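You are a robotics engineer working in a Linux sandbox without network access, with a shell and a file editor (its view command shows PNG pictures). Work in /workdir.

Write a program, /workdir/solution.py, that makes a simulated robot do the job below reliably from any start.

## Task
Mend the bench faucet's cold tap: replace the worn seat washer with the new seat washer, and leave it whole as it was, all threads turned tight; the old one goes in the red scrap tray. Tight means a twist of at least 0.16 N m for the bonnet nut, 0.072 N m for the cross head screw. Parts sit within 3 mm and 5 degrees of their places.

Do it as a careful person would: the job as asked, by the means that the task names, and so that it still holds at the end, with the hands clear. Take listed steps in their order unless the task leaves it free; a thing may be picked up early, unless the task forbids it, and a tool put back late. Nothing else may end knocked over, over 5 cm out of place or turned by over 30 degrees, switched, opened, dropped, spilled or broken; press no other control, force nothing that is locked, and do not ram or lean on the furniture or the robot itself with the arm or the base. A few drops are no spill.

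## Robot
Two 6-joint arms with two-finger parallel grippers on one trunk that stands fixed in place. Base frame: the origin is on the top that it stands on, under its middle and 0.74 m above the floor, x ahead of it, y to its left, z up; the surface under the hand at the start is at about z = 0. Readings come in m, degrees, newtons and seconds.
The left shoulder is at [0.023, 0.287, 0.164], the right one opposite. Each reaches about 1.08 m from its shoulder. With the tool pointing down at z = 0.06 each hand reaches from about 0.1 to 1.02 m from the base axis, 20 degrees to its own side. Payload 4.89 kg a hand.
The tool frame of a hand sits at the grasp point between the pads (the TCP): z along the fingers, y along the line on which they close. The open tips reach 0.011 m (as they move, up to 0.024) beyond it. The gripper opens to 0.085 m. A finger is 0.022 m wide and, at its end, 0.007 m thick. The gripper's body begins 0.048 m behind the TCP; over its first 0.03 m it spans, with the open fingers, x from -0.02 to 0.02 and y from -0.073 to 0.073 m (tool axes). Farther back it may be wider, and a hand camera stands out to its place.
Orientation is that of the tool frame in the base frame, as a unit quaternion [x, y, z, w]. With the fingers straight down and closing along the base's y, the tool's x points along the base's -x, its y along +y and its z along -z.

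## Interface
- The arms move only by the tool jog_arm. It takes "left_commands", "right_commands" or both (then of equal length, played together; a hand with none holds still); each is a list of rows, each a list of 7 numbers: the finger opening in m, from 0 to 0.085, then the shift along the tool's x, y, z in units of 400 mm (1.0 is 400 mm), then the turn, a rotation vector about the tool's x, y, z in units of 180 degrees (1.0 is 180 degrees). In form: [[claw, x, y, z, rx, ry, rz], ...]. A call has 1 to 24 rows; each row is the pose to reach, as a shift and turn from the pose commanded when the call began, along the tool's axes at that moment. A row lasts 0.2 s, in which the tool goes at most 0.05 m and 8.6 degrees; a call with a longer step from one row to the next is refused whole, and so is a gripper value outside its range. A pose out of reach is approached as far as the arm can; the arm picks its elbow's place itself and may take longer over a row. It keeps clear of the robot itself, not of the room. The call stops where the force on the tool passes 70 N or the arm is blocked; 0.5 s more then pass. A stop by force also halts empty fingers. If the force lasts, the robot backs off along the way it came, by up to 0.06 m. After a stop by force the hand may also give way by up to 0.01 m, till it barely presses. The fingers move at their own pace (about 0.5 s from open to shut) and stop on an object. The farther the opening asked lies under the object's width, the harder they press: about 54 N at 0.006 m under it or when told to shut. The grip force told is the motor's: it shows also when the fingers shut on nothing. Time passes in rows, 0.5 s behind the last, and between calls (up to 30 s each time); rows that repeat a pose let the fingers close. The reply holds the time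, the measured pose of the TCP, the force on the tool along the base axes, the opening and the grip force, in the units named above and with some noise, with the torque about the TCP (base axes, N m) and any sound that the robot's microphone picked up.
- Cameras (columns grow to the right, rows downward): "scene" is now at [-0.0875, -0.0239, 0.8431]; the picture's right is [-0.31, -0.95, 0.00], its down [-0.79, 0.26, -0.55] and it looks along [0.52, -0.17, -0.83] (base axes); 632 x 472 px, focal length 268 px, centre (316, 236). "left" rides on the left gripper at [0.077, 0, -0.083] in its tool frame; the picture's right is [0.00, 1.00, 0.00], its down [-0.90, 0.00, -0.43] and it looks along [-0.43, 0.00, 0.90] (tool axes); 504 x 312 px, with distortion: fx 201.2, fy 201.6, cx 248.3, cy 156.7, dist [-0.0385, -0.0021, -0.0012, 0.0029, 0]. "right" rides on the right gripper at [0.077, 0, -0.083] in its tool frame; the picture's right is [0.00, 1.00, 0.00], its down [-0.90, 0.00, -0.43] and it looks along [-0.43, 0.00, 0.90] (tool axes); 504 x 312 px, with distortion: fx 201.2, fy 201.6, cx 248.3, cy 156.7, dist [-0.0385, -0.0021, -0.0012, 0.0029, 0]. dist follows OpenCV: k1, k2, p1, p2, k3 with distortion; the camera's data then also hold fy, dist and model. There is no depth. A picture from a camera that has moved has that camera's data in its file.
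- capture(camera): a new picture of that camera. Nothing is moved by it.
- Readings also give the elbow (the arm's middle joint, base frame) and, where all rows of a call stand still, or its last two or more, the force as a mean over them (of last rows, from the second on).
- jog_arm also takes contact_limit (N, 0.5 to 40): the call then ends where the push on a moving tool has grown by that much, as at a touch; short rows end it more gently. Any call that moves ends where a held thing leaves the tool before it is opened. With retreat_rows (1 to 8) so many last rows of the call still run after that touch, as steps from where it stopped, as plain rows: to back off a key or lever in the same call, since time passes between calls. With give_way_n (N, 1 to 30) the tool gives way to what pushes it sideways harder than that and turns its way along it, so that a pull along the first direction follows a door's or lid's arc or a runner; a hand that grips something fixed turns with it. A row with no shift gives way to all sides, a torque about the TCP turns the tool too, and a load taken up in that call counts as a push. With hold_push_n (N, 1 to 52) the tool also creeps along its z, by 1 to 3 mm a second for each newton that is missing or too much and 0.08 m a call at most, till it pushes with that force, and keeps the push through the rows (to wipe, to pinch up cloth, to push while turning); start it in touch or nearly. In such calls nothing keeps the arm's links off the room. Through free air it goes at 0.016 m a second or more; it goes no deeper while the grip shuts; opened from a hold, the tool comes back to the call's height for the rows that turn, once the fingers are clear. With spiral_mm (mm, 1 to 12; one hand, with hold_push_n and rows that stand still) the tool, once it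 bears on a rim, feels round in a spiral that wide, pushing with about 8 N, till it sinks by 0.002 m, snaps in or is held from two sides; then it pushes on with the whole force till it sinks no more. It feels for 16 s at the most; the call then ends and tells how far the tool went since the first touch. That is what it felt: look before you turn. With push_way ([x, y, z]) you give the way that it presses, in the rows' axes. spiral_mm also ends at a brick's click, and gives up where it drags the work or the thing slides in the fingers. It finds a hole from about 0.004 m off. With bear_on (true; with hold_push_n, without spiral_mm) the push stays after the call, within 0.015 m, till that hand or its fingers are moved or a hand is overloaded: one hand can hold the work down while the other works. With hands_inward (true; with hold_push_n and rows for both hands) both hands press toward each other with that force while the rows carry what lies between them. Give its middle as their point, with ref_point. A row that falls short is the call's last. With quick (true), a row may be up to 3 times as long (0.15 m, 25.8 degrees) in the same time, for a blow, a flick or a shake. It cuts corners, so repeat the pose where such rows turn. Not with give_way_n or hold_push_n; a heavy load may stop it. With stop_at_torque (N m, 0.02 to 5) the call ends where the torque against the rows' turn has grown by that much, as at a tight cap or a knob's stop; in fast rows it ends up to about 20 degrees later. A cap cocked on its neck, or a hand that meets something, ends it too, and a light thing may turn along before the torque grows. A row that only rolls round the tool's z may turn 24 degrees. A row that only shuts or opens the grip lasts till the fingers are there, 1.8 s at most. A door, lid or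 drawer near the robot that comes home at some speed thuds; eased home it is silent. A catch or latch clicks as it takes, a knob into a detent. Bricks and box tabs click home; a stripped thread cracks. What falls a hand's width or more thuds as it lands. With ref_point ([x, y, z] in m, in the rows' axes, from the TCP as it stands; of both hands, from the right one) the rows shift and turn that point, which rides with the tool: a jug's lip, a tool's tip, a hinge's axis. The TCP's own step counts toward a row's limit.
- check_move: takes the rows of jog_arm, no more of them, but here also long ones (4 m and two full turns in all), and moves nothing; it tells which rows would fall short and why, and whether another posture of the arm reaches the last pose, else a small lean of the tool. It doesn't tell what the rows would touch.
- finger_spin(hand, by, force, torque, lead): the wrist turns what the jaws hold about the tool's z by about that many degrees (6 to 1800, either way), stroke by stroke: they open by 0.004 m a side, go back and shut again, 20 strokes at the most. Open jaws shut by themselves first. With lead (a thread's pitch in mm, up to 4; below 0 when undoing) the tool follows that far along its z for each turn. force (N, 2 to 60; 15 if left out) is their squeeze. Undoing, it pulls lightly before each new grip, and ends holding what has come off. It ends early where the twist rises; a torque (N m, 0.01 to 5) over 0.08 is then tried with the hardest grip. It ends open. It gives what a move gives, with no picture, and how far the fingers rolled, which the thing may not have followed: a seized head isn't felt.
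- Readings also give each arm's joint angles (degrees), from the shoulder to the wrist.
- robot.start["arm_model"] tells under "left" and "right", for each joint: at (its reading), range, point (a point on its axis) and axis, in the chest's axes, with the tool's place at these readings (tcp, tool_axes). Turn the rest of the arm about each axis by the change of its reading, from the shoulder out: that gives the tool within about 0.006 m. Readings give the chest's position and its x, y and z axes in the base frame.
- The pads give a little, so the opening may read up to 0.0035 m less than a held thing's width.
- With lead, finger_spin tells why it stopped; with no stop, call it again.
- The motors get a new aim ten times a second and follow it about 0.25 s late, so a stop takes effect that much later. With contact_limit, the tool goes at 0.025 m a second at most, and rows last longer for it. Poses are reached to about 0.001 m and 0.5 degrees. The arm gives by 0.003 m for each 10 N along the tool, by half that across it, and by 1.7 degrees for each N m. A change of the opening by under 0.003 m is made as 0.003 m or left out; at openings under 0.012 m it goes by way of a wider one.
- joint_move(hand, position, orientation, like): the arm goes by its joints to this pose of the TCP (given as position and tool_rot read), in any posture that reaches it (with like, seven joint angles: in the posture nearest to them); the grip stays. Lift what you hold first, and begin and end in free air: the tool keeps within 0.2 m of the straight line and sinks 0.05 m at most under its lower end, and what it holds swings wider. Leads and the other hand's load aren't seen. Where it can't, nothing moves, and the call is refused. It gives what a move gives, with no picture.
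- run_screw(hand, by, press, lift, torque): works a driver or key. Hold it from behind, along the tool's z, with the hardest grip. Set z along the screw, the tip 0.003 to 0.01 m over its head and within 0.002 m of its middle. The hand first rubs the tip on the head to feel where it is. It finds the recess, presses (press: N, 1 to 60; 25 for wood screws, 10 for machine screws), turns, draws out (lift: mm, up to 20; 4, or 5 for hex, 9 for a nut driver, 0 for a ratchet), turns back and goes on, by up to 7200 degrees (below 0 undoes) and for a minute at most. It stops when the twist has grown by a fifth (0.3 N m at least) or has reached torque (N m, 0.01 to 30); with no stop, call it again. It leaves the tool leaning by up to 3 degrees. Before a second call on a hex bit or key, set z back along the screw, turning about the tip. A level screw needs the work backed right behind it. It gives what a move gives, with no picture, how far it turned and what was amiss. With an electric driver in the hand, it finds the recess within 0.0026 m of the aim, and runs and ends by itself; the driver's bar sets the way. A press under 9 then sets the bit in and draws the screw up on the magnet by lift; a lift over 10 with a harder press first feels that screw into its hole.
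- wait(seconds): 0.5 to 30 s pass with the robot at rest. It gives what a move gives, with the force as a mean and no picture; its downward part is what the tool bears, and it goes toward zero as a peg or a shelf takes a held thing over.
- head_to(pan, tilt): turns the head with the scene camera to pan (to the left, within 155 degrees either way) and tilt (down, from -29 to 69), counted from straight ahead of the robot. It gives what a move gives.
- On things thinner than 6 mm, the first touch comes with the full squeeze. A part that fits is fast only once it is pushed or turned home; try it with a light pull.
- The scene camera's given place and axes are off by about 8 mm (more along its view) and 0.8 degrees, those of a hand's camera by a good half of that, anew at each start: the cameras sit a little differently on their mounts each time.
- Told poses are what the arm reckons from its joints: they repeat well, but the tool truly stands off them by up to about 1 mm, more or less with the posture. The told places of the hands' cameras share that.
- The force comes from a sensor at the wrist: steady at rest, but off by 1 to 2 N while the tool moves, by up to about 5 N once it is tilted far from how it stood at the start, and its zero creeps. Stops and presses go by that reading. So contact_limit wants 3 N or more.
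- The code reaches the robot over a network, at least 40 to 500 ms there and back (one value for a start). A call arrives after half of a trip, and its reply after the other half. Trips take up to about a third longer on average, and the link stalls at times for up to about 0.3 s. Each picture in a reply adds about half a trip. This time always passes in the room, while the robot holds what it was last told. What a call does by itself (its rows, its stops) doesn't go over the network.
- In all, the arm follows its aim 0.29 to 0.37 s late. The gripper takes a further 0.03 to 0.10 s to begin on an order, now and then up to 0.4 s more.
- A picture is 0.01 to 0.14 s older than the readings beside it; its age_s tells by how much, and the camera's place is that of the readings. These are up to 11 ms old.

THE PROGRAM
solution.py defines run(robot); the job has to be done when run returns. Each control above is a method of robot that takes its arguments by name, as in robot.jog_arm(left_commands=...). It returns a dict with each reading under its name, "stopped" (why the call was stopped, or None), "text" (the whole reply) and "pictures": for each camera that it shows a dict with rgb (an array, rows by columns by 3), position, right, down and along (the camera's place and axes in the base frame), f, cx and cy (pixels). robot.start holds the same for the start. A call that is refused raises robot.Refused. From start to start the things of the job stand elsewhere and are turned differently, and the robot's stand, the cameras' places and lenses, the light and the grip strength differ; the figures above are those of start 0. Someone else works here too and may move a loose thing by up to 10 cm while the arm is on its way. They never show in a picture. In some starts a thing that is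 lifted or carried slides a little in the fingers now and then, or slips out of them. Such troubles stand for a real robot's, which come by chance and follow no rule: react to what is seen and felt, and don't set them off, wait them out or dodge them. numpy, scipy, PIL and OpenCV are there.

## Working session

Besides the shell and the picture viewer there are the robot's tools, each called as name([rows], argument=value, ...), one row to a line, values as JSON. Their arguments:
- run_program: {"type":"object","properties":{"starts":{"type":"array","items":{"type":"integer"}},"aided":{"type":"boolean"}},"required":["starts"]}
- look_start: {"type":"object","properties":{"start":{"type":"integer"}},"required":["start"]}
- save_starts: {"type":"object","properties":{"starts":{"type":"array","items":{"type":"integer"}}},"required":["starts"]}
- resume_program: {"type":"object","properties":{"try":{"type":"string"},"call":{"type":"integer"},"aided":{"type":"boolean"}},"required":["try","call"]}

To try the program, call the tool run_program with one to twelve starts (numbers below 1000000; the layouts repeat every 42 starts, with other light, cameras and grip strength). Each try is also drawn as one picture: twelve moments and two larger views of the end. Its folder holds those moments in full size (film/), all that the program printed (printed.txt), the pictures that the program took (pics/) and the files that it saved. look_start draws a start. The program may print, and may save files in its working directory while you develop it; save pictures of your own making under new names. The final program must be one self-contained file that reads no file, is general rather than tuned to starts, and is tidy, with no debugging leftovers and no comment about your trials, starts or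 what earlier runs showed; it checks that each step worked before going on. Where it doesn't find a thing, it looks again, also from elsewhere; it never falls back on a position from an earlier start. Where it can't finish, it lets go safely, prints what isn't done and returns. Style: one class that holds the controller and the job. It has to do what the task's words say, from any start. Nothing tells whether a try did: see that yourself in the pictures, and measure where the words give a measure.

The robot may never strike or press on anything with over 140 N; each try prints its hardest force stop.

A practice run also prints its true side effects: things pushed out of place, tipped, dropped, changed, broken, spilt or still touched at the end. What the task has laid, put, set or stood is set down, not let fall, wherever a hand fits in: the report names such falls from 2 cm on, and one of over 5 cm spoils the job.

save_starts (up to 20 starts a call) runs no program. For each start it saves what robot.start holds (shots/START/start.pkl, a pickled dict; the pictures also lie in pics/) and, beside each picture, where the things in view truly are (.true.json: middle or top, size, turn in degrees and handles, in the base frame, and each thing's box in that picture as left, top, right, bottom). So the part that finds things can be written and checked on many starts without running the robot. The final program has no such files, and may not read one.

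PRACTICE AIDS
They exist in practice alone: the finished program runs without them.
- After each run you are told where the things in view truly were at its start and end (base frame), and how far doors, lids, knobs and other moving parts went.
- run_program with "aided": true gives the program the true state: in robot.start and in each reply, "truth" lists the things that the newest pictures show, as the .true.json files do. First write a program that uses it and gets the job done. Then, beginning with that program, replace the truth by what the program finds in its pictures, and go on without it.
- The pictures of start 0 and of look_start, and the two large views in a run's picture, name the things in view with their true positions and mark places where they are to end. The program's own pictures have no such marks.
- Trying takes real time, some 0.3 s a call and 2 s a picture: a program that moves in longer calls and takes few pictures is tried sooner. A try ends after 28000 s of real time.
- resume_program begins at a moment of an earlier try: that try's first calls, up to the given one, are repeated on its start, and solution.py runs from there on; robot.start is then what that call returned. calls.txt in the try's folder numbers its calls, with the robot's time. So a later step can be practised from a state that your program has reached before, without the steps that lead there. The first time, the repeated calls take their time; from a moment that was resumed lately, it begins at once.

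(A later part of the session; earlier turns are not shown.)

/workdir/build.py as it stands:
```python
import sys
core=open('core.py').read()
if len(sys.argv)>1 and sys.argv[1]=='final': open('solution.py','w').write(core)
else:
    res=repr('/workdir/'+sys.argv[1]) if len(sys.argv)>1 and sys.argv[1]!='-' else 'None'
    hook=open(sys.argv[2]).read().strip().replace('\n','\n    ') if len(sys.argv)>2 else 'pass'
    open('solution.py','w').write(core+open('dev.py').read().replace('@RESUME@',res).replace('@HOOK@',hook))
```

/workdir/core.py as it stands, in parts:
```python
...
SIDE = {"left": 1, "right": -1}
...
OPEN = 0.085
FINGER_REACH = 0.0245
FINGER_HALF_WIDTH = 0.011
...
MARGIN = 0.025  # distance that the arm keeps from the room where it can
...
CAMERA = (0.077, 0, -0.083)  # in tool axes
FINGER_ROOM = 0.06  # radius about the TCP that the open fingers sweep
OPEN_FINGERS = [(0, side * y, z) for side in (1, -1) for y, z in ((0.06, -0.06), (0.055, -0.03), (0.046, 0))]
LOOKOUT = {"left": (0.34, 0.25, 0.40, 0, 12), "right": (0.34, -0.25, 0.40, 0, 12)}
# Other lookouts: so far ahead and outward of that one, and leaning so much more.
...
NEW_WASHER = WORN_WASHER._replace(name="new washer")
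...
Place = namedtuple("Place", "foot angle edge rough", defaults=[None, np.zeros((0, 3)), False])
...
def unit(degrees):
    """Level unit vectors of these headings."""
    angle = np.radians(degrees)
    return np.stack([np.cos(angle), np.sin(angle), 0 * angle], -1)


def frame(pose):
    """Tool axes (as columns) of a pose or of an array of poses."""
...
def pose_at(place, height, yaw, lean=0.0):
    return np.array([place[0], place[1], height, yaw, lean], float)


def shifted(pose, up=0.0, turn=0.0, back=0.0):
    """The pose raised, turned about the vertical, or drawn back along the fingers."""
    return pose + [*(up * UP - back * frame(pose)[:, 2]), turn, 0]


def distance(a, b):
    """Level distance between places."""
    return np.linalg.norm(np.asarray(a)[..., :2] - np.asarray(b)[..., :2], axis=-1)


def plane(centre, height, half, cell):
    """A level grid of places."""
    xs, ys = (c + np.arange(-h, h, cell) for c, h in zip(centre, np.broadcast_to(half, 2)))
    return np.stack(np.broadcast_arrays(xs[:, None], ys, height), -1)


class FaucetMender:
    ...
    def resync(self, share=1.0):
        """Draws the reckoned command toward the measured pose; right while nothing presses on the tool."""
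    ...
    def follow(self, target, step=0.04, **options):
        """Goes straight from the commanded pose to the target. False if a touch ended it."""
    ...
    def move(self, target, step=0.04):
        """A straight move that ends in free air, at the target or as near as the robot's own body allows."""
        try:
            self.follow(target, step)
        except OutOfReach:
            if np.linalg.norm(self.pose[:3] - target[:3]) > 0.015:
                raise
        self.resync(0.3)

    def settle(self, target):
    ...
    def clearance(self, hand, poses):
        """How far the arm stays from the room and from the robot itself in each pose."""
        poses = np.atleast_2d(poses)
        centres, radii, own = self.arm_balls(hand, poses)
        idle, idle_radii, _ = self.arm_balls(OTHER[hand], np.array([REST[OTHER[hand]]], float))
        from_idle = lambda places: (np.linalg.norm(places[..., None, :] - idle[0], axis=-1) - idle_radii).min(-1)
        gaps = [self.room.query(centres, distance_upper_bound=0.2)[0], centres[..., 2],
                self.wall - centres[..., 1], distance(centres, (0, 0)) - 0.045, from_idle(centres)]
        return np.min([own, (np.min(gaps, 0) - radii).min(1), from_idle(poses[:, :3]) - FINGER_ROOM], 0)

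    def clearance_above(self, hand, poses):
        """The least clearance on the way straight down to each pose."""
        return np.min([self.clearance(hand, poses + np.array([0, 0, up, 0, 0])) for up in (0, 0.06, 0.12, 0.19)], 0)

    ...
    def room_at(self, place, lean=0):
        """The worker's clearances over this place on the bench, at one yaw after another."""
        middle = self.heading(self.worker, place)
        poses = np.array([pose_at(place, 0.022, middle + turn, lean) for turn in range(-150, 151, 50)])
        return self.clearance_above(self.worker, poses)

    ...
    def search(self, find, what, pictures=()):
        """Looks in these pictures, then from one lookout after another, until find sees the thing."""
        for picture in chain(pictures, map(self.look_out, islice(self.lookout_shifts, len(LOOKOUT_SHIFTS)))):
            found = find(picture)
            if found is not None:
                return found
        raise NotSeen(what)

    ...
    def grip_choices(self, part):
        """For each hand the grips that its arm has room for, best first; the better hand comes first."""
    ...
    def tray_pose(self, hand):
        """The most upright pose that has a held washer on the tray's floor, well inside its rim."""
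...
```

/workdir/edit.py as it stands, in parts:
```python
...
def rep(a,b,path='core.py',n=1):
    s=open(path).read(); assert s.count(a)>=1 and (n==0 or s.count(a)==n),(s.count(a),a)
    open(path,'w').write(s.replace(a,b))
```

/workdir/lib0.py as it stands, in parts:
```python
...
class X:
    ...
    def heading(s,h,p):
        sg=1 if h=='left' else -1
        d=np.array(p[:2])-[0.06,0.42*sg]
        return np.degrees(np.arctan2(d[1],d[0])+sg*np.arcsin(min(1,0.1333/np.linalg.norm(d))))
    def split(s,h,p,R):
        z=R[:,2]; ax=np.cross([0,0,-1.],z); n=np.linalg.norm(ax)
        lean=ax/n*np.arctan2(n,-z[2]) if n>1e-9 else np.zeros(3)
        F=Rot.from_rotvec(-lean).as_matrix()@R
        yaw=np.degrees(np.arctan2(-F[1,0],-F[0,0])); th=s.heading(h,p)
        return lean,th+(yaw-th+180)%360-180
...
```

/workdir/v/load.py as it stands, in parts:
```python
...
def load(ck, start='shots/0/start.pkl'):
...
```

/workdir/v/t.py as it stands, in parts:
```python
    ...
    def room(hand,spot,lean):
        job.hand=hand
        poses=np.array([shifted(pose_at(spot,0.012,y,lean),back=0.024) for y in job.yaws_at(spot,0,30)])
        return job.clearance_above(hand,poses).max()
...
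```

```bash
cd /workdir && cat edit.py v/load.py && ls v | head -80 && cat > /tmp/e.py <<'E'
import sys; sys.path.insert(0,'/workdir')
from edit import *
rep('''FINGER_ROOM = 0.06  # radius about the TCP that the open fingers sweep
''','''FINGER_ROOM = 0.06  # radius about the TCP that the open fingers sweep
KEEP_OUT = 0.025  # distance at which the robot itself keeps its fingers from the other arm
''')
rep('''def distance(a, b):''','''def open_fingers(poses):
    """Points along the wide open fingers in each of these poses."""
    poses = np.atleast_2d(poses)
    return poses[:, None, :3] + OPEN_FINGERS @ frame(poses).swapaxes(1, 2)


def distance(a, b):''')
rep('''        poses = np.atleast_2d(poses)
        return self.room.query(poses[:, None, :3] + OPEN_FINGERS @ frame(poses).swapaxes(1, 2))[0].min() > 0.033
''','''        return self.room.query(open_fingers(poses))[0].min() > 0.033
''')
rep('''        return np.min([own, (np.min(gaps, 0) - radii).min(1), from_idle(poses[:, :3]) - FINGER_ROOM], 0)
''','''        fingers = np.minimum(from_idle(poses[:, :3]) - FINGER_ROOM, from_idle(open_fingers(poses)).min(1) - KEEP_OUT)
        return np.min([own, (np.min(gaps, 0) - radii).min(1), fingers], 0)
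''')
rep('''        """A straight move that ends in free air, at the target or as near as the robot's own body allows."""
        try:
            self.follow(target, step)
        except OutOfReach:
            if np.linalg.norm(self.pose[:3] - target[:3]) > 0.015:
                raise
        self.resync(0.3)
''','''        """A straight move that ends in free air; it keeps a little aside if the robot's own body is in the way."""
        try:
            self.follow(target, step)
        except OutOfReach:
            if np.linalg.norm(self.pose[:3] - target[:3]) > 0.015:
                steps = np.pad(0.006 * unit(np.arange(0, 360, 30)), [(0, 0), (0, 2)])
                aside = steps[self.clearance(self.hand, self.pose + steps).argmax()]
                self.follow(self.pose + aside, step)
                self.follow(target + aside, step)
        self.resync(0.3)
''')
E
python /tmp/e.py && diff old/core_081.py core.py; awk 'length>120' core.py
```

```text
import re
def swap(name,new,path='core.py'):
    "replace a method (with its decorator) by new text"
    s=open(path).read()
    m=re.search(r'^(    @staticmethod\n)?    def %s\(.*?(?=^    (?:def |@|# ---)|^def |\Z)'%name,s,re.S|re.M)
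    assert m,name
    tail='\n\n' if s[m.end():].startswith('def ') else '\n'
    open(path,'w').write(s[:m.start()]+(new.strip('\n')+'\n'+tail if new.strip() else '')+s[m.end():])
def rep(a,b,path='core.py',n=1):
    s=open(path).read(); assert s.count(a)>=1 and (n==0 or s.count(a)==n),(s.count(a),a)
    open(path,'w').write(s.replace(a,b))
import sys, pickle, types; sys.path.insert(0,'.')
import numpy as np, core
from core import *
np.set_printoptions(suppress=True, precision=3, linewidth=170)
def load(ck, start='shots/0/start.pkl'):
    import glob
    st=pickle.load(open(start if glob.glob(start) else glob.glob('shots/*/start.pkl')[0],'rb'))
    job=FaucetMender(types.SimpleNamespace(start=st))
    saved=pickle.load(open(ck,'rb')); saved.pop('n'); true=saved.pop('true')
    parts={p.name:p for p in vars(core).values() if isinstance(p,Part)}
    saved["loose"]={n:Place(v[0]) for n,v in saved["loose"].items()}
    for k in ("parked","fitted_yaw","loose"): saved[k]={parts[n]:v for n,v in saved[k].items()}
    saved['tray']=Blob(*saved['tray']); saved['held']=None; saved.pop('todo'); saved['dropped']=[]
    job.__dict__.update(saved); job.true=true
    job.reaches=lambda c: True
    return job
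import json, cv2
from PIL import Image
def pic(job, path):
    d=json.load(open(path+'.json')); d['rgb']=np.array(Image.open(path+'.png').convert('RGB'))
    d.setdefault('f',d.get('fx'))
    for k in ('position','right','down','along'): d[k]=np.array(d[k])
    hand=path.split('_')[-1]; job.hand=hand
    job.robot.capture=lambda camera:{'pictures':{hand:d}}
    return job.snap()
a.png
a.txt
b.txt
base.png
base.py
bound.pkl
ch.png
ch0.py
ch1.py
ch2.py
ch3.py
chp_052_start0_302.png
chp_052_start0_696.png
chp_052_start1_236.png
chp_052_start1_673.png
chp_052_start2_241.png
chp_052_start2_584.png
chp_052_start3_236.png
chp_052_start3_865.png
chp_052_start4_243.png
chp_052_start5_225.png
chp_052_start5_586.png
chv_64_0_cap.png
chv_64_1_handle.png
chv_64_1_screw.png
chv_64_2_nut.png
chv_64_3_cartridge.png
chv_64_4_washer.png
chv_65_0_cap.png
chv_65_1_handle.png
chv_65_1_screw.png
chv_65_2_nut.png
chv_65_3_cartridge.png
chv_65_4_washer.png
chv_67_0_cap.png
chv_67_1_handle.png
chv_67_1_screw.png
chv_67_2_nut.png
chv_67_3_cartridge.png
chv_67_4_washer.png
chv_68_0_cap.png
chv_68_1_handle.png
chv_68_1_screw.png
chv_68_2_nut.png
chv_68_3_cartridge.png
chv_68_4_washer.png
chv_69_0_cap.png
chv_69_1_handle.png
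chv_69_1_screw.png
chv_69_2_nut.png
chv_69_3_cartridge.png
chv_69_4_washer.png
chv_70_0_cap.png
chv_70_1_handle.png
chv_70_1_screw.png
chv_70_2_nut.png
chv_70_3_cartridge.png
chv_70_4_washer.png
chv_71_0_cap.png
chv_71_1_handle.png
chv_71_1_screw.png
chv_71_2_nut.png
chv_71_3_cartridge.png
chv_71_4_washer.png
chv_72_0_cap.png
chv_72_1_handle.png
chv_72_1_screw.png
chv_72_2_nut.png
chv_72_3_cartridge.png
chv_72_4_washer.png
chv_73_0_cap.png
chv_74_0_cap.png
chv_74_1_handle.png
chv_74_1_screw.png
chv_74_2_nut.png
chv_74_3_cartridge.png
chv_74_4_washer.png
chw_052_start0_302.png
chw_052_start0_696.png
chw_052_start1_236.png
34a35
> KEEP_OUT = 0.025  # distance at which the robot itself keeps its fingers from the other arm
147a149,154
> def open_fingers(poses):
>     """Points along the wide open fingers in each of these poses."""
>     poses = np.atleast_2d(poses)
>     return poses[:, None, :3] + OPEN_FINGERS @ frame(poses).swapaxes(1, 2)
> 
> 
271c278
<         """A straight move that ends in free air, at the target or as near as the robot's own body allows."""
---
>         """A straight move that ends in free air; it keeps a little aside if the robot's own body is in the way."""
276c283,286
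<                 raise
---
>                 steps = np.pad(0.006 * unit(np.arange(0, 360, 30)), [(0, 0), (0, 2)])
>                 aside = steps[self.clearance(self.hand, self.pose + steps).argmax()]
>                 self.follow(self.pose + aside, step)
>                 self.follow(target + aside, step)
406c416,417
<         return np.min([own, (np.min(gaps, 0) - radii).min(1), from_idle(poses[:, :3]) - FINGER_ROOM], 0)
---
>         fingers = np.minimum(from_idle(poses[:, :3]) - FINGER_ROOM, from_idle(open_fingers(poses)).min(1) - KEEP_OUT)
>         return np.min([own, (np.min(gaps, 0) - radii).min(1), fingers], 0)
413,414c424
<         poses = np.atleast_2d(poses)
<         return self.room.query(poses[:, None, :3] + OPEN_FINGERS @ frame(poses).swapaxes(1, 2))[0].min() > 0.033
---
>         return self.room.query(open_fingers(poses))[0].min() > 0.033
```

```bash
cd /workdir && cat > v/cmp_keep.py <<'E'
import sys, glob, re; sys.path.insert(0,'v')
from load import *
from multiprocessing import Pool
best={}
for d in sorted(glob.glob('runs/0*_start*')):
    cks=sorted(glob.glob(d+'/x_ck*.pkl'),key=lambda p:int(re.search(r'ck(\d+)',p)[1]))
    if cks and int(re.search(r'ck(\d+)',cks[0])[1])<40 and int(d[5:8])>=51:
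        best[int(d.split('start')[1])%42]=cks[0]
def one(item):
    lay,ck=item; job=load(ck); out=[]
    if job.mat is None:
        grid = plane((0.42, 0.05), 0, (0.35, 0.9), 0.01).reshape(-1, 3); job.mat = grid[cKDTree(job.off_mat).query(grid)[0] > 0.035][::2]
    job.pose=np.array(LOOKOUT[job.hand],float); w=job.loose[NEW_WASHER].foot.copy()
    spots=[w*[1,1,0]+r*unit(a) for r in (0.05,0.1) for a in range(0,360,20)]
    for keep in (-1,0.025):
        core.KEEP_OUT=keep
        job.worker=max(SIDE,key=job.merit)
        job.free=[s for s in job.mat if distance(s,job.tap)<0.55 and job.room_at(s).min()>MARGIN]
        ok=[]
        for s in spots:
            job.loose[NEW_WASHER]=Place(s); ok.append(bool(job.grip_choices(NEW_WASHER)))
        t=job.tray_pose(job.worker)
        out.append((job.worker,len(job.free),None if t is None else t.round(3).tolist(),np.array(ok)))
    a,b=out
    return "%2d %s/%s free %d/%d tray same %s grips %d/%d lost %s"%(lay,a[0],b[0],a[1],b[1],a[2]==b[2],a[3].sum(),b[3].sum(),[s[:2].round(3).tolist() for s,x,y in zip(spots,a[3],b[3]) if x and not y])
if __name__=='__main__':
    print(len(best))
    with Pool(4) as p:
        for l in p.imap(one,sorted(best.items())): print(l,flush=True)
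E
time python v/cmp_keep.py
```

```text
32
 0 left/left free 221/221 tray same False grips 34/34 lost []
 1 right/right free 246/246 tray same True grips 36/36 lost []
 2 right/right free 141/141 tray same True grips 36/36 lost []
 3 right/right free 171/171 tray same True grips 36/36 lost []
 4 left/left free 165/165 tray same False grips 36/36 lost []
 5 left/left free 168/168 tray same True grips 36/36 lost []
 6 left/left free 264/264 tray same True grips 36/36 lost []
 7 right/right free 291/291 tray same True grips 36/36 lost []
 8 left/left free 331/331 tray same True grips 36/36 lost []
 9 right/right free 351/351 tray same True grips 36/36 lost []
10 left/left free 397/397 tray same True grips 36/36 lost []
11 right/right free 96/96 tray same True grips 36/36 lost []
12 left/left free 329/329 tray same False grips 36/36 lost []
13 right/right free 197/197 tray same True grips 36/36 lost []
14 left/left free 284/284 tray same True grips 36/36 lost []
16 right/right free 154/154 tray same True grips 36/36 lost []
18 right/right free 171/171 tray same True grips 36/36 lost []
20 right/right free 177/177 tray same True grips 36/36 lost []
21 left/left free 277/277 tray same True grips 30/30 lost []
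26 right/right free 100/100 tray same True grips 36/36 lost []
27 right/right free 114/114 tray same True grips 36/36 lost []
30 right/right free 165/165 tray same True grips 36/36 lost []
31 left/left free 147/147 tray same False grips 35/35 lost []
33 left/left free 271/271 tray same True grips 36/36 lost []
34 left/left free 230/230 tray same True grips 36/36 lost []
35 left/left free 275/275 tray same True grips 33/33 lost []
36 left/left free 334/334 tray same True grips 36/36 lost []
37 right/right free 354/354 tray same True grips 36/36 lost []
38 left/left free 128/128 tray same False grips 36/36 lost []
39 left/left free 398/398 tray same True grips 36/36 lost []
40 left/left free 228/228 tray same False grips 36/36 lost []
41 right/right free 180/180 tray same True grips 36/36 lost []
real	6m18.580s
user	11m39.740s
sys	0m47.660s
```

```bash
cd /workdir && cat > v/cmp_tray.py <<'E'
import sys; sys.path.insert(0,'v')
from cmp_keep import *
for lay in (0,4,12,31,38,40):
    job=load(best[lay])
    for keep in (-1,0.025):
        core.KEEP_OUT=keep; t=job.tray_pose(job.worker); core.KEEP_OUT=0.025
        print(lay,keep,t,job.clearance_above(job.worker,t[None]),job.tray.centre)
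E
python v/cmp_tray.py
cat > v/h.py <<'E'
global KEEP_OUT
KEEP_OUT = -1
job.parked = {}; job.loose[NEW_WASHER] = Place(np.array([0.0805, 0.1327, 0])); job.gap["right"] = OPEN
job.move(job.pose * [1, 1, 0, 1, 1] + [0, 0.002, 0.0857, 0, 0])
job.todo[:] = [("lay the new washer ready", "lay_ready", (NEW_WASHER,))]
E
python build.py runs/082_start137/x_ck83.pkl v/h.py
```

```text
0 -1 [  0.311  -0.238   0.033 -58.215   0.   ] [0.021] [ 0.311 -0.238  0.022]
0 0.025 [  0.311  -0.238   0.033 -98.215   0.   ] [0.035] [ 0.311 -0.238  0.022]
4 -1 [  0.316  -0.265   0.033 -59.      0.   ] [0.01] [ 0.311 -0.284  0.022]
4 0.025 [  0.316  -0.265   0.033 -99.      0.   ] [0.025] [ 0.311 -0.284  0.022]
12 -1 [  0.3    -0.239   0.033 -78.987   0.   ] [0.021] [ 0.3   -0.239  0.022]
12 0.025 [  0.3    -0.239   0.033 -98.987   0.   ] [0.033] [ 0.3   -0.239  0.022]
31 -1 [  0.286  -0.213   0.033 -78.947   0.   ] [0.034] [ 0.286 -0.213  0.022]
31 0.025 [  0.286  -0.213   0.033 -98.947   0.   ] [0.043] [ 0.286 -0.213  0.022]
38 -1 [  0.283  -0.234   0.033 -80.048   0.   ] [0.015] [ 0.278 -0.253  0.022]
38 0.025 [   0.283   -0.234    0.033 -100.048    0.   ] [0.027] [ 0.278 -0.253  0.022]
40 -1 [  0.309  -0.253   0.033 -59.001   0.   ] [0.011] [ 0.3   -0.287  0.022]
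40 0.025 [  0.309  -0.253   0.033 -99.001   0.   ] [0.029] [ 0.3   -0.287  0.022]
```

resume_program(try="081_start137", call=36, aided=true)

```text
start 137: the program ran to its end; ended at 122 s after 52 calls; force stops 0; side effects: none; picture: runs/085_start137/film.png
truly, at the start (base frame, m): bench faucet middle [0.205, -0.166, 0.077], turned -78.0 degrees; fluted cold handle middle [0.244, -0.21, 0.116], turned -78.0 degrees; blue button cap middle [0.244, -0.21, 0.144], turned -78.0 degrees; scrap top [0.244, -0.456, 0.004], turned -108.0 degrees; short cross screwdriver middle [0.324, 0.135, 0.086], turned -90.0 degrees; faucet leaflet middle [0.515, -0.215, 0.133], turned -90.0 degrees; faucet parts board middle [0.263, 0.154, 0.03], turned -90.0 degrees
truly, at the end (base frame, m): bench faucet middle [0.205, -0.166, 0.077], turned -78.0 degrees; new seat washer middle [0.34, -0.34, 0.006], turned 157.0 degrees; fluted cold handle middle [0.244, -0.21, 0.116], turned -78.0 degrees; blue button cap middle [0.244, -0.21, 0.144], turned -78.0 degrees; scrap top [0.244, -0.456, 0.004], turned -108.0 degrees; red scrap tray middle [0.244, -0.456, 0.011], turned -108.0 degrees; faucet leaflet middle [0.515, -0.215, 0.133], turned -90.0 degrees; red shop towel middle [0.223, -0.724, 0.018], its own corners [[0.179, -0.715, 0.001], [0.144, -0.782, 0.015], [0.262, -0.872, 0.003], [0.241, -0.597, 0.001]], 33% lying open
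   !! 84 right hand out of reach, approached as far as the arm can: row 3 (row 3: the arm would meet the other arm; short by 0.021 m and 0.0 degrees)
The cold tap has its new washer and is whole again.
```

```bash
cd /workdir && python build.py final && cmp core.py solution.py; cut -c1-200 runs/085_start137/x_log.txt | head -30
```

```text
 84   53.1 r    95.4   133.5  137.3   -0.1  14.9 F  -0.4   0.5   0.0 Tz  0.02 g 85.1  0N move  
   !! 84 right hand out of reach, approached as far as the arm can: row 3 (row 3: the arm would meet the other arm; short by 0.021 m and 0.0 degrees)
 85   54.3 r    95.8   127.8  137.7   -0.1  14.9 F  -0.4   0.9   0.1 Tz  0.03 g 85.1  0N move  
 86   55.6 r    96.0   128.3   86.0   -0.1  14.9 F  -0.4   0.4   0.5 Tz  0.01 g 85.1  0N move  
 87 check: short reaches<route<plan_grip<grip_loose<take_loose<lay_ready | right hand would fall short: row 12, 13, 14, 15, 16, 17, 18 (row 12: the arm would meet the other arm; short by 0.039 m and 0
 88 check: short reaches<route<plan_grip<grip_loose<take_loose<lay_ready | right hand would fall short: row 9, 10, 11, 12, 13, 14, 15 (row 9: the arm would meet the other arm; short by 0.039 m and 0.0
 89 check: short reaches<route<plan_grip<grip_loose<take_loose<lay_ready | right hand would fall short: row 15, 16, 17, 18, 19, 20, 21 (row 15: the arm would meet the other arm; short by 0.039 m and 0
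 90 check: short reaches<route<plan_grip<grip_loose<take_loose<lay_ready | right hand would fall short: row 15, 16, 17, 18, 19, 20, 21 (row 15: the arm would meet the other arm; short by 0.039 m and 0
 91 check: short reaches<route<plan_grip<grip_loose<take_loose<lay_ready | right hand would fall short: row 12, 13, 14, 15, 16, 17, 18 (row 12: the arm would meet the other arm; short by 0.039 m and 0
 92 check: short reaches<route<plan_grip<grip_loose<take_loose<lay_ready | right hand would fall short: row 12, 13, 14, 15, 16, 17, 18 (row 12: the arm would meet the other arm; short by 0.039 m and 0
 94   58.1 r    95.6   130.6   86.0   -9.8  15.0 F  -0.5   0.0  -0.1 Tz -0.01 g 85.1  0N move<travel<look_from<grip_loose<take_loose<lay_ready  
 95 capture snap<look_closely<grip_loose<take_loose<lay_ready
   ~find_part new washer [0.0876 0.1309 0.    ] angle 0 n=1751 err 1.6 true [0.086, 0.131, 0.006] tilt 0 yaw 158.0
 97   60.5 r    95.7   130.6   85.9   -9.8  15.0 F  -0.2  -0.3  -0.1 Tz -0.02 g 29.7  0N set_fingers<open_for<shut_at<grip_loose<take_loose<lay_ready  
 98   61.9 r   101.3   128.5   80.9   -9.8  15.0 F  -0.6   0.5  -0.1 Tz  0.00 g 29.7  0N feel<shut_at<grip_loose<take_loose<lay_ready  
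 99   63.0 r   101.3   128.5   81.0   -9.8  15.0 F  -0.6   0.8  -0.2 Tz  0.01 g 29.7  0N move<settle<shut_at<grip_loose<take_loose<lay_ready  
100   66.8 r    87.1   131.0   28.0   -9.8  15.0 F  -0.3   0.7   0.0 Tz  0.01 g 29.7  0N feel<shut_at<grip_loose<take_loose<lay_ready  
101   68.5 r    87.2   131.0   28.0   -9.8  15.0 F  -0.3   0.5   0.3 Tz  0.01 g 11.5 31N set_fingers<close_on<shut_at<grip_loose<take_loose<lay_ready  
102   70.2 r    89.7   130.5   46.7   -9.8  15.0 F  -0.2   0.4  -0.9 Tz -0.01 g 11.5 31N move<shift_loose<take_loose<lay_ready  
   ~held 102 new seat washer [-4.3 -0.8 22.3] tilt 1 
105   71.8 r   102.2   128.3   94.2   -9.8  15.0 F  -0.5   0.9  -0.4 Tz  0.00 g 11.5 31N move<travel<set_down<shift_loose<take_loose<lay_ready  
106   73.4 r   102.6   128.3  212.8   -9.8  15.0 F  -0.1   0.3  -0.4 Tz -0.02 g 11.5 31N move<travel<set_down<shift_loose<take_loose<lay_ready  
107   77.1 r   339.3  -339.8  212.8   -9.8  14.9 F  -0.5   1.0  -0.3 Tz  0.02 g 11.5 31N move<travel<set_down<shift_loose<take_loose<lay_ready  
108   78.9 r   339.3  -339.7   53.8   -9.8  14.9 F  -0.3   0.3   0.1 Tz  0.01 g 11.5 31N move<travel<set_down<shift_loose<take_loose<lay_ready  
109   82.7 r   339.8  -339.9   27.8   -9.8  14.9 F   0.1   0.6   0.3 Tz  0.02 g 11.5 30N feel<set_down<shift_loose<take_loose<lay_ready  STOP
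   ~held 109 new seat washer [-4.7  0.8 21.3] tilt 0 (SLID)
110   84.4 r   339.8  -339.9   27.8   -9.8  14.9 F  -0.1   0.6   0.2 Tz  0.01 g 28.7  0N set_fingers<open_for<set_down<shift_loose<take_loose<lay_rea  
111   86.2 r   339.4  -339.9   77.3   -9.8  15.1 F  -0.1   0.4  -0.7 Tz  0.00 g 28.7  0N move<set_down<shift_loose<take_loose<lay_ready  
112   87.3 r   339.5  -339.9   77.2   -9.8  15.1 F  -0.1   0.5  -0.7 Tz -0.01 g 28.7  0N move<rise<shift_loose<take_loose<lay_ready  
115   89.1 r   352.2  -342.4  126.4   -9.8  15.1 F  -0.2   0.8  -0.6 Tz  0.00 g 85.1  0N move<travel<look_from<grip_loose<take_loose<lay_ready  
```

```bash
cd /workdir && cat > v/cmp_tray.py <<'E'
import sys; sys.path.insert(0,'v')
from cmp_keep import *
for d in sorted(glob.glob('runs/0*_start*'))[::-1]:
    cks=sorted(glob.glob(d+'/x_ck*.pkl'),key=lambda p:int(re.search(r'ck(\d+)',p)[1]))
    if cks and int(d.split('start')[1])%42 not in best:
        try: load(cks[0]).tray_pose('left'); best[int(d.split('start')[1])%42]=cks[0]
        except Exception as e: pass
for lay in sorted(best):
    job=load(best[lay]); hand=job.worker; out=[]
    inside=[job.tray.centre+a*unit(job.tray.angle)+c*unit(job.tray.angle+90) for a in (0,.02,-.02,.035,-.035) for c in (0,.018,-.018)]
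    for keep in (-1,0.025):
        core.KEEP_OUT=keep
        for lean in (0,12,24):
            h=0.008+FINGER_HALF_WIDTH*np.sin(np.radians(lean))
            out.append(max(job.clearance_above(hand,np.array([shifted(pose_at(p,h,y,lean),back=FINGER_REACH) for y in job.heading(hand,p)+np.arange(-140,141,20)])).max() for p in inside))
    print(lay,best[lay][5:8],hand,job.tray.centre[:2],np.array(out))
E
python v/cmp_tray.py
```

```text
0 052 left [ 0.311 -0.238] [0.051 0.059 0.058 0.051 0.059 0.058]
1 052 right [ 0.3   -0.315] [0.058 0.06  0.057 0.058 0.06  0.057]
2 052 right [ 0.324 -0.403] [0.059 0.06  0.057 0.059 0.06  0.057]
3 072 right [ 0.217 -0.445] [-0.029  0.013  0.047 -0.029  0.013  0.047]
4 052 left [ 0.311 -0.284] [0.033 0.053 0.058 0.033 0.053 0.058]
5 052 left [ 0.335 -0.203] [0.059 0.06  0.058 0.059 0.06  0.058]
6 068 left [ 0.316 -0.136] [0.061 0.063 0.058 0.061 0.063 0.058]
7 059 right [ 0.34 -0.38] [0.06  0.064 0.057 0.06  0.064 0.057]
8 072 left [ 0.339 -0.333] [0.027 0.05  0.059 0.027 0.05  0.059]
9 072 right [ 0.267 -0.426] [0.011 0.058 0.065 0.011 0.058 0.065]
10 068 left [ 0.305 -0.14 ] [0.061 0.061 0.058 0.061 0.061 0.058]
11 082 right [ 0.248 -0.453] [-0.009  0.047  0.058 -0.009  0.047  0.058]
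12 072 left [ 0.3   -0.239] [0.05  0.06  0.061 0.05  0.06  0.061]
13 072 right [ 0.33  -0.438] [0.057 0.06  0.057 0.057 0.06  0.057]
14 059 left [ 0.302 -0.35 ] [0.011 0.033 0.043 0.011 0.033 0.043]
15 048 right [ 0.25  -0.297] [0.03  0.059 0.058 0.03  0.059 0.058]
16 059 right [ 0.284 -0.425] [0.017 0.062 0.06  0.017 0.062 0.06 ]
17 046 left [ 0.332 -0.289] [0.037 0.058 0.057 0.037 0.058 0.057]
18 072 right [ 0.34  -0.453] [0.061 0.069 0.061 0.061 0.069 0.061]
19 048 left [ 0.265 -0.209] [0.058 0.059 0.056 0.058 0.059 0.056]
20 072 right [ 0.326 -0.427] [0.053 0.065 0.059 0.053 0.065 0.059]
21 075 left [ 0.262 -0.085] [0.061 0.061 0.06  0.061 0.061 0.06 ]
22 050 right [ 0.316 -0.428] [0.044 0.06  0.057 0.044 0.06  0.057]
23 050 left [ 0.332 -0.272] [0.041 0.059 0.056 0.041 0.059 0.056]
24 048 right [ 0.306 -0.471] [0.035 0.06  0.058 0.035 0.06  0.058]
25 050 left [ 0.319 -0.207] [0.058 0.059 0.058 0.058 0.059 0.058]
26 072 right [ 0.268 -0.351] [0.021 0.058 0.058 0.021 0.058 0.058]
27 072 right [ 0.3   -0.384] [0.036 0.06  0.059 0.036 0.06  0.059]
28 050 right [ 0.323 -0.49 ] [0.058 0.061 0.058 0.058 0.061 0.058]
29 050 left [ 0.337 -0.359] [0.016 0.039 0.055 0.016 0.039 0.055]
30 072 right [ 0.298 -0.416] [0.032 0.059 0.057 0.032 0.059 0.057]
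31 051 left [ 0.286 -0.213] [0.06  0.061 0.057 0.06  0.061 0.057]
32 050 left [ 0.321 -0.184] [0.062 0.061 0.057 0.062 0.061 0.057]
33 051 left [ 0.313 -0.181] [0.068 0.067 0.061 0.068 0.067 0.061]
34 051 left [ 0.332 -0.368] [0.011 0.033 0.051 0.011 0.033 0.051]
35 051 left [ 0.303 -0.176] [0.06  0.061 0.058 0.06  0.061 0.058]
36 077 left [ 0.317 -0.157] [0.062 0.061 0.058 0.061 0.061 0.058]
37 051 right [ 0.297 -0.306] [0.051 0.06  0.059 0.051 0.06  0.059]
38 051 left [ 0.278 -0.253] [0.04  0.05  0.051 0.04  0.05  0.051]
39 051 left [ 0.3  -0.12] [0.062 0.062 0.058 0.062 0.062 0.058]
40 051 left [ 0.3   -0.287] [0.03  0.048 0.057 0.03  0.048 0.057]
41 072 right [ 0.315 -0.477] [0.046 0.06  0.057 0.046 0.06  0.057]
```

```bash
cd /workdir && python build.py final && cmp core.py solution.py && cp core.py old/core_086.py
```

```text
(no output)
```

run_program(starts=[145,146,148,149,150,151,152,153,154,155,156,157])

```text
start 145: the program ran to its end; ended at 1022 s after 603 calls; force stops 0; side effects: none; picture: runs/086_start145/film.png
truly, at the start (base frame, m): bench faucet middle [0.256, 0.079, 0.077], turned -74.0 degrees; fluted cold handle middle [0.297, 0.038, 0.116], turned -74.0 degrees; blue button cap middle [0.297, 0.038, 0.144], turned -74.0 degrees; scrap top [0.268, -0.202, 0.004], turned -90.0 degrees; short cross screwdriver middle [0.399, 0.418, 0.086], turned -91.0 degrees; faucet leaflet middle [0.567, 0.08, 0.133], turned -90.0 degrees
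truly, at the end (base frame, m): bench faucet middle [0.255, 0.079, 0.077], turned -74.0 degrees; fluted cold handle middle [0.298, 0.038, 0.116], turned -68.0 degrees; blue button cap middle [0.298, 0.038, 0.144], turned -74.0 degrees; worn seat washer middle [0.268, -0.202, 0.01], turned -100.0 degrees; scrap top [0.268, -0.202, 0.004], turned -90.0 degrees; short cross screwdriver middle [0.395, 0.419, 0.086], turned -92.0 degrees; faucet leaflet middle [0.567, 0.08, 0.133], turned -90.0 degrees; faucet parts board middle [0.336, 0.438, 0.03], turned -91.0 degrees
The cold tap has its new washer and is whole again.

start 146: the program ran to its end; ended at 1093 s after 595 calls; force stops 0; side effects: none; picture: runs/086_start146/film.png
truly, at the start (base frame, m): bench faucet middle [0.371, -0.133, 0.077], turned -86.0 degrees; fluted cold handle middle [0.404, -0.181, 0.116], turned -86.0 degrees; blue button cap middle [0.404, -0.181, 0.144], turned -86.0 degrees; scrap top [0.329, -0.427, 0.004], turned -99.0 degrees; short cross screwdriver middle [0.41, 0.143, 0.086], turned -92.0 degrees; faucet leaflet middle [0.632, -0.15, 0.133], turned -90.0 degrees; faucet parts board middle [0.349, 0.164, 0.03], turned -92.0 degrees; red scrap tray middle [0.329, -0.427, 0.011], turned -99.0 degrees
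truly, at the end (base frame, m): 
The cold tap has its new washer and is whole again.

start 148: the program ran to its end; ended at 989 s after 605 calls; force stops 0; side effects: none; picture: runs/086_start148/film.png
truly, at the start (base frame, m): bench faucet middle [0.26, -0.137, 0.077], turned -52.0 degrees; fluted cold handle middle [0.315, -0.159, 0.116], turned -52.0 degrees; blue button cap middle [0.315, -0.159, 0.144], turned -52.0 degrees; scrap top [0.32, -0.429, 0.004], turned -100.0 degrees; faucet leaflet middle [0.616, -0.133, 0.133], turned -92.0 degrees; short cross screwdriver middle [0.399, 0.18, 0.086], turned -83.0 degrees; red scrap tray middle [0.32, -0.429, 0.011], turned -100.0 degrees; red shop towel middle [0.323, -0.674, 0.018], its own corners [[0.279, -0.665, 0.001], [0.243, -0.732, 0.015], [0.362, -0.822, 0.003], [0.341, -0.547, 0.001]], 33% lying open
truly, at the end (base frame, m): bench faucet middle [0.26, -0.137, 0.077], turned -52.0 degrees; new seat washer middle [0.314, -0.159, 0.096], turned -36.0 degrees; fluted cold handle middle [0.314, -0.159, 0.116], turned -52.0 degrees; blue button cap middle [0.314, -0.159, 0.144], turned -52.0 degrees; worn seat washer middle [0.338, -0.431, 0.01], turned -31.0 degrees; scrap top [0.32, -0.429, 0.004], turned -100.0 degrees; faucet leaflet middle [0.616, -0.133, 0.133], turned -92.0 degrees; red scrap tray middle [0.32, -0.429, 0.011], turned -100.0 degrees
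The cold tap has its new washer and is whole again.

start 149: the program ran to its end; ended at 1185 s after 619 calls; force stops 0; side effects: none; picture: runs/086_start149/film.png
truly, at the start (base frame, m): bench faucet middle [0.258, 0.055, 0.077], turned -70.0 degrees; fluted cold handle middle [0.303, 0.017, 0.116], turned -70.0 degrees; blue button cap middle [0.303, 0.017, 0.144], turned -70.0 degrees; scrap top [0.336, -0.266, 0.004], turned -116.0 degrees; short cross screwdriver middle [0.428, 0.38, 0.086], turned -99.0 degrees; faucet leaflet middle [0.618, 0.029, 0.133], turned -87.0 degrees; faucet parts board middle [0.371, 0.409, 0.03], turned -99.0 degrees; red scrap tray middle [0.336, -0.266, 0.011], turned -116.0 degrees
truly, at the end (base frame, m): bench faucet middle [0.258, 0.055, 0.077], turned -70.0 degrees; fluted cold handle middle [0.303, 0.017, 0.116], turned 102.0 degrees; blue button cap middle [0.303, 0.017, 0.144], turned -70.0 degrees; bonnet nut middle [0.303, 0.017, 0.099], turned 80.0 degrees; scrap top [0.336, -0.266, 0.004], turned -116.0 degrees; short cross screwdriver middle [0.427, 0.38, 0.086], turned -99.0 degrees; faucet parts board middle [0.369, 0.409, 0.03], turned -100.0 degrees; red shop towel middle [0.323, -0.524, 0.018], its own corners [[0.279, -0.515, 0.001], [0.243, -0.582, 0.015], [0.361, -0.673, 0.003], [0.341, -0.397, 0.001]], 33% lying open
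The cold tap has its new washer and is whole again.

start 150: the program ran to its end; ended at 1137 s after 651 calls; force stops 0; side effects: none; picture: runs/086_start150/film.png
truly, at the start (base frame, m): bench faucet middle [0.305, -0.181, 0.077], turned -81.0 degrees; new seat washer middle [0.195, 0.074, 0.007], turned -12.0 degrees; fluted cold handle middle [0.342, -0.226, 0.116], turned -81.0 degrees; blue button cap middle [0.342, -0.226, 0.144], turned -81.0 degrees; scrap top [0.304, -0.472, 0.004], turned -96.0 degrees; short cross screwdriver middle [0.394, 0.147, 0.086], turned -101.0 degrees; faucet leaflet middle [0.625, -0.16, 0.133], turned -90.0 degrees; faucet parts board middle [0.338, 0.178, 0.03], turned -101.0 degrees; red scrap tray middle [0.304, -0.472, 0.011], turned -96.0 degrees; red shop towel middle [0.323, -0.724, 0.018], its own corners [[0.279, -0.715, 0.001], [0.244, -0.782, 0.015], [0.362, -0.872, 0.003], [0.341, -0.597, 0.001]], 33% lying open
truly, at the end (base frame, m): bench faucet middle [0.305, -0.181, 0.077], turned -81.0 degrees; new seat washer middle [0.342, -0.226, 0.096], turned -137.0 degrees; fluted cold handle middle [0.342, -0.226, 0.116], turned -82.0 degrees; blue button cap middle [0.342, -0.227, 0.144], turned -82.0 degrees; worn seat washer middle [0.323, -0.473, 0.01], turned 139.0 degrees; scrap top [0.304, -0.472, 0.004], turned -96.0 degrees; faucet leaflet middle [0.625, -0.16, 0.133], turned -90.0 degrees
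The cold tap has its new washer and is whole again.

start 151: the program ran to its end; ended at 1028 s after 581 calls; force stops 0; side effects: none; picture: runs/086_start151/film.png
truly, at the start (base frame, m): bench faucet middle [0.245, 0.047, 0.077], turned -81.0 degrees; fluted cold handle middle [0.282, 0.001, 0.116], turned -81.0 degrees; blue button cap middle [0.282, 0.001, 0.144], turned -81.0 degrees; scrap top [0.317, -0.202, 0.004], turned -79.0 degrees; short cross screwdriver middle [0.425, 0.372, 0.086], turned -91.0 degrees; faucet leaflet middle [0.624, 0.019, 0.133], turned -91.0 degrees; faucet parts board middle [0.364, 0.392, 0.03], turned -91.0 degrees; red scrap tray middle [0.317, -0.202, 0.011], turned -79.0 degrees
truly, at the end (base frame, m): bench faucet middle [0.245, 0.047, 0.077], turned -81.0 degrees; fluted cold handle middle [0.282, 0.001, 0.116], turned -81.0 degrees; blue button cap middle [0.282, 0.001, 0.144], turned -81.0 degrees; bonnet nut middle [0.282, 0.001, 0.099], turned 76.0 degrees; scrap top [0.317, -0.202, 0.004], turned -79.0 degrees; short cross screwdriver middle [0.422, 0.373, 0.086], turned -90.0 degrees; faucet parts board middle [0.362, 0.393, 0.03], turned -91.0 degrees; red shop towel middle [0.323, -0.524, 0.018], its own corners [[0.279, -0.515, 0.001], [0.243, -0.582, 0.015], [0.362, -0.672, 0.003], [0.341, -0.397, 0.001]], 33% lying open
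The cold tap has its new washer and is whole again.

start 152: the program ran to its end; ended at 1836 s after 1569 calls; force stops 0; side effects: none; picture: runs/086_start152/film.png
truly, at the start (base frame, m): bench faucet middle [0.232, -0.098, 0.077], turned -110.0 degrees; fluted cold handle middle [0.241, -0.156, 0.116], turned -110.0 degrees; blue button cap middle [0.241, -0.156, 0.144], turned -110.0 degrees; scrap top [0.275, -0.349, 0.004], turned -108.0 degrees; faucet leaflet middle [0.565, -0.17, 0.133], turned -92.0 degrees; red scrap tray middle [0.275, -0.349, 0.011], turned -108.0 degrees; red shop towel middle [0.273, -0.674, 0.018], its own corners [[0.229, -0.665, 0.001], [0.193, -0.732, 0.015], [0.312, -0.822, 0.003], [0.291, -0.547, 0.001]], 33% lying open; short cross screwdriver middle [0.344, 0.201, 0.086], turned -96.0 degrees
truly, at the end (base frame, m): bench faucet middle [0.232, -0.098, 0.077], turned -111.0 degrees; new seat washer middle [0.241, -0.156, 0.096], turned -53.0 degrees; fluted cold handle middle [0.241, -0.156, 0.116], turned 146.0 degrees; blue button cap middle [0.37, -0.419, 0.007], turned -111.0 degrees; cross head screw middle [0.143, -0.479, 0.004], turned -165.0 degrees; worn seat washer middle [0.306, -0.314, 0.01], turned 157.0 degrees; scrap top [0.276, -0.346, 0.004], turned -107.0 degrees; faucet leaflet middle [0.565, -0.17, 0.133], turned -92.0 degrees
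Looking for the handle, which has slipped out of the fingers.
Stopped: the screw is not to be seen. Not done: fit the handle and its screw; tighten the screw; fit the cap; clear the hand.

start 153: the program ran to its end; ended at 1215 s after 608 calls; force stops 0; side effects: none; picture: runs/086_start153/film.png
truly, at the start (base frame, m): bench faucet middle [0.243, -0.137, 0.077], turned -104.0 degrees; fluted cold handle middle [0.259, -0.193, 0.116], turned -104.0 degrees; blue button cap middle [0.259, -0.193, 0.144], turned -104.0 degrees; scrap top [0.299, -0.386, 0.004], turned -63.0 degrees; short cross screwdriver middle [0.366, 0.13, 0.086], turned -89.0 degrees; faucet leaflet middle [0.578, -0.2, 0.133], turned -89.0 degrees; red shop towel middle [0.273, -0.674, 0.018], its own corners [[0.229, -0.665, 0.001], [0.193, -0.732, 0.015], [0.311, -0.823, 0.003], [0.291, -0.547, 0.001]], 33% lying open; faucet parts board middle [0.304, 0.148, 0.03], turned -89.0 degrees; red scrap tray middle [0.299, -0.386, 0.011], turned -63.0 degrees
truly, at the end (base frame, m): bench faucet middle [0.243, -0.137, 0.077], turned -104.0 degrees; new seat washer middle [0.259, -0.193, 0.096], turned -11.0 degrees; fluted cold handle middle [0.259, -0.193, 0.116], turned -106.0 degrees; blue button cap middle [0.259, -0.193, 0.144], turned -104.0 degrees; worn seat washer middle [0.324, -0.395, 0.01], turned 174.0 degrees; scrap top [0.299, -0.386, 0.004], turned -63.0 degrees; faucet leaflet middle [0.578, -0.2, 0.133], turned -89.0 degrees; red scrap tray middle [0.299, -0.386, 0.011], turned -63.0 degrees
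The cold tap has its new washer and is whole again.

start 154: the program ran to its end; ended at 1061 s after 584 calls; force stops 0; side effects: none; picture: runs/086_start154/film.png
truly, at the start (base frame, m): bench faucet middle [0.309, -0.161, 0.077], turned -66.0 degrees; fluted cold handle middle [0.356, -0.195, 0.116], turned -66.0 degrees; blue button cap middle [0.356, -0.195, 0.144], turned -66.0 degrees; scrap top [0.322, -0.485, 0.004], turned -83.0 degrees; red scrap tray middle [0.322, -0.485, 0.011], turned -83.0 degrees; faucet leaflet middle [0.62, -0.185, 0.133], turned -88.0 degrees; short cross screwdriver middle [0.351, 0.159, 0.086], turned -93.0 degrees; red shop towel middle [0.323, -0.724, 0.018], its own corners [[0.279, -0.715, 0.001], [0.244, -0.782, 0.015], [0.362, -0.872, 0.003], [0.341, -0.597, 0.001]], 33% lying open
truly, at the end (base frame, m): bench faucet middle [0.308, -0.161, 0.077], turned -66.0 degrees; new seat washer middle [0.356, -0.195, 0.096], turned -62.0 degrees; fluted cold handle middle [0.356, -0.195, 0.116], turned -67.0 degrees; blue button cap middle [0.356, -0.195, 0.144], turned -67.0 degrees; worn seat washer middle [0.324, -0.485, 0.01], turned -43.0 degrees; scrap top [0.322, -0.485, 0.004], turned -83.0 degrees; faucet leaflet middle [0.62, -0.185, 0.133], turned -88.0 degrees
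The cold tap has its new washer and is whole again.

start 155: the program ran to its end; ended at 1353 s after 645 calls; force stops 0; side effects: none; picture: runs/086_start155/film.png
truly, at the start (base frame, m): bench faucet middle [0.242, -0.075, 0.077], turned -64.0 degrees; fluted cold handle middle [0.291, -0.108, 0.116], turned -64.0 degrees; blue button cap middle [0.291, -0.108, 0.144], turned -64.0 degrees; scrap top [0.336, -0.357, 0.004], turned -74.0 degrees; faucet leaflet middle [0.614, -0.058, 0.133], turned -94.0 degrees; short cross screwdriver middle [0.422, 0.288, 0.086], turned -91.0 degrees
truly, at the end (base frame, m): bench faucet middle [0.242, -0.075, 0.077], turned -64.0 degrees; fluted cold handle middle [0.291, -0.107, 0.116], turned -64.0 degrees; blue button cap middle [0.29, -0.108, 0.144], turned -64.0 degrees; worn seat washer middle [0.332, -0.352, 0.01], turned 39.0 degrees; scrap top [0.336, -0.357, 0.004], turned -74.0 degrees; short cross screwdriver middle [0.421, 0.286, 0.086], turned -92.0 degrees; faucet parts board middle [0.36, 0.306, 0.03], turned -92.0 degrees; red shop towel middle [0.323, -0.624, 0.018], its own corners [[0.279, -0.615, 0.001], [0.243, -0.682, 0.015], [0.362, -0.772, 0.003], [0.341, -0.497, 0.001]], 33% lying open
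The cold tap has its new washer and is whole again.

start 156: the program ran to its end; ended at 1088 s after 632 calls; force stops 0; side effects: none; picture: runs/086_start156/film.png
truly, at the start (base frame, m): bench faucet middle [0.31, -0.191, 0.077], turned -91.0 degrees; new seat washer middle [0.153, 0.06, 0.015], turned 43.0 degrees; fluted cold handle middle [0.338, -0.242, 0.116], turned -91.0 degrees; blue button cap middle [0.338, -0.242, 0.144], turned -91.0 degrees; scrap top [0.3, -0.419, 0.004], turned -106.0 degrees; faucet leaflet middle [0.573, -0.147, 0.133], turned -88.0 degrees; short cross screwdriver middle [0.32, 0.121, 0.086], turned -88.0 degrees; red shop towel middle [0.273, -0.724, 0.018], its own corners [[0.229, -0.715, 0.001], [0.193, -0.782, 0.015], [0.311, -0.873, 0.003], [0.291, -0.597, 0.001]], 33% lying open; red scrap tray middle [0.3, -0.419, 0.011], turned -106.0 degrees
truly, at the end (base frame, m): bench faucet middle [0.31, -0.191, 0.077], turned -91.0 degrees; new seat washer middle [0.338, -0.242, 0.096], turned 143.0 degrees; fluted cold handle middle [0.338, -0.242, 0.116], turned -92.0 degrees; blue button cap middle [0.339, -0.242, 0.144], turned -47.0 degrees; worn seat washer middle [0.323, -0.405, 0.01], turned 153.0 degrees; scrap top [0.3, -0.42, 0.004], turned -106.0 degrees; faucet leaflet middle [0.573, -0.147, 0.133], turned -88.0 degrees; red scrap tray middle [0.3, -0.42, 0.011], turned -106.0 degrees
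The cold tap has its new washer and is whole again.

start 157: the program ran to its end; ended at 1181 s after 685 calls; force stops 0; side effects: none; picture: runs/086_start157/film.png
truly, at the start (base frame, m): bench faucet middle [0.261, 0.063, 0.077], turned -130.0 degrees; fluted cold handle middle [0.251, 0.006, 0.116], turned -130.0 degrees; blue button cap middle [0.251, 0.006, 0.144], turned -130.0 degrees; scrap top [0.288, -0.216, 0.004], turned -112.0 degrees; faucet leaflet middle [0.566, 0.067, 0.133], turned -86.0 degrees; short cross screwdriver middle [0.352, 0.401, 0.086], turned -91.0 degrees
truly, at the end (base frame, m): bench faucet middle [0.26, 0.064, 0.077], turned -130.0 degrees; fluted cold handle middle [0.25, 0.006, 0.116], turned -131.0 degrees; blue button cap middle [0.25, 0.006, 0.144], turned -131.0 degrees; bonnet nut middle [0.249, 0.007, 0.099], turned -172.0 degrees; scrap top [0.288, -0.217, 0.004], turned -112.0 degrees; short cross screwdriver middle [0.352, 0.401, 0.086], turned -91.0 degrees; faucet leaflet middle [0.566, 0.067, 0.133], turned -86.0 degrees; faucet parts board middle [0.29, 0.422, 0.03], turned -91.0 degrees
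The cold tap has its new washer and is whole again.
```

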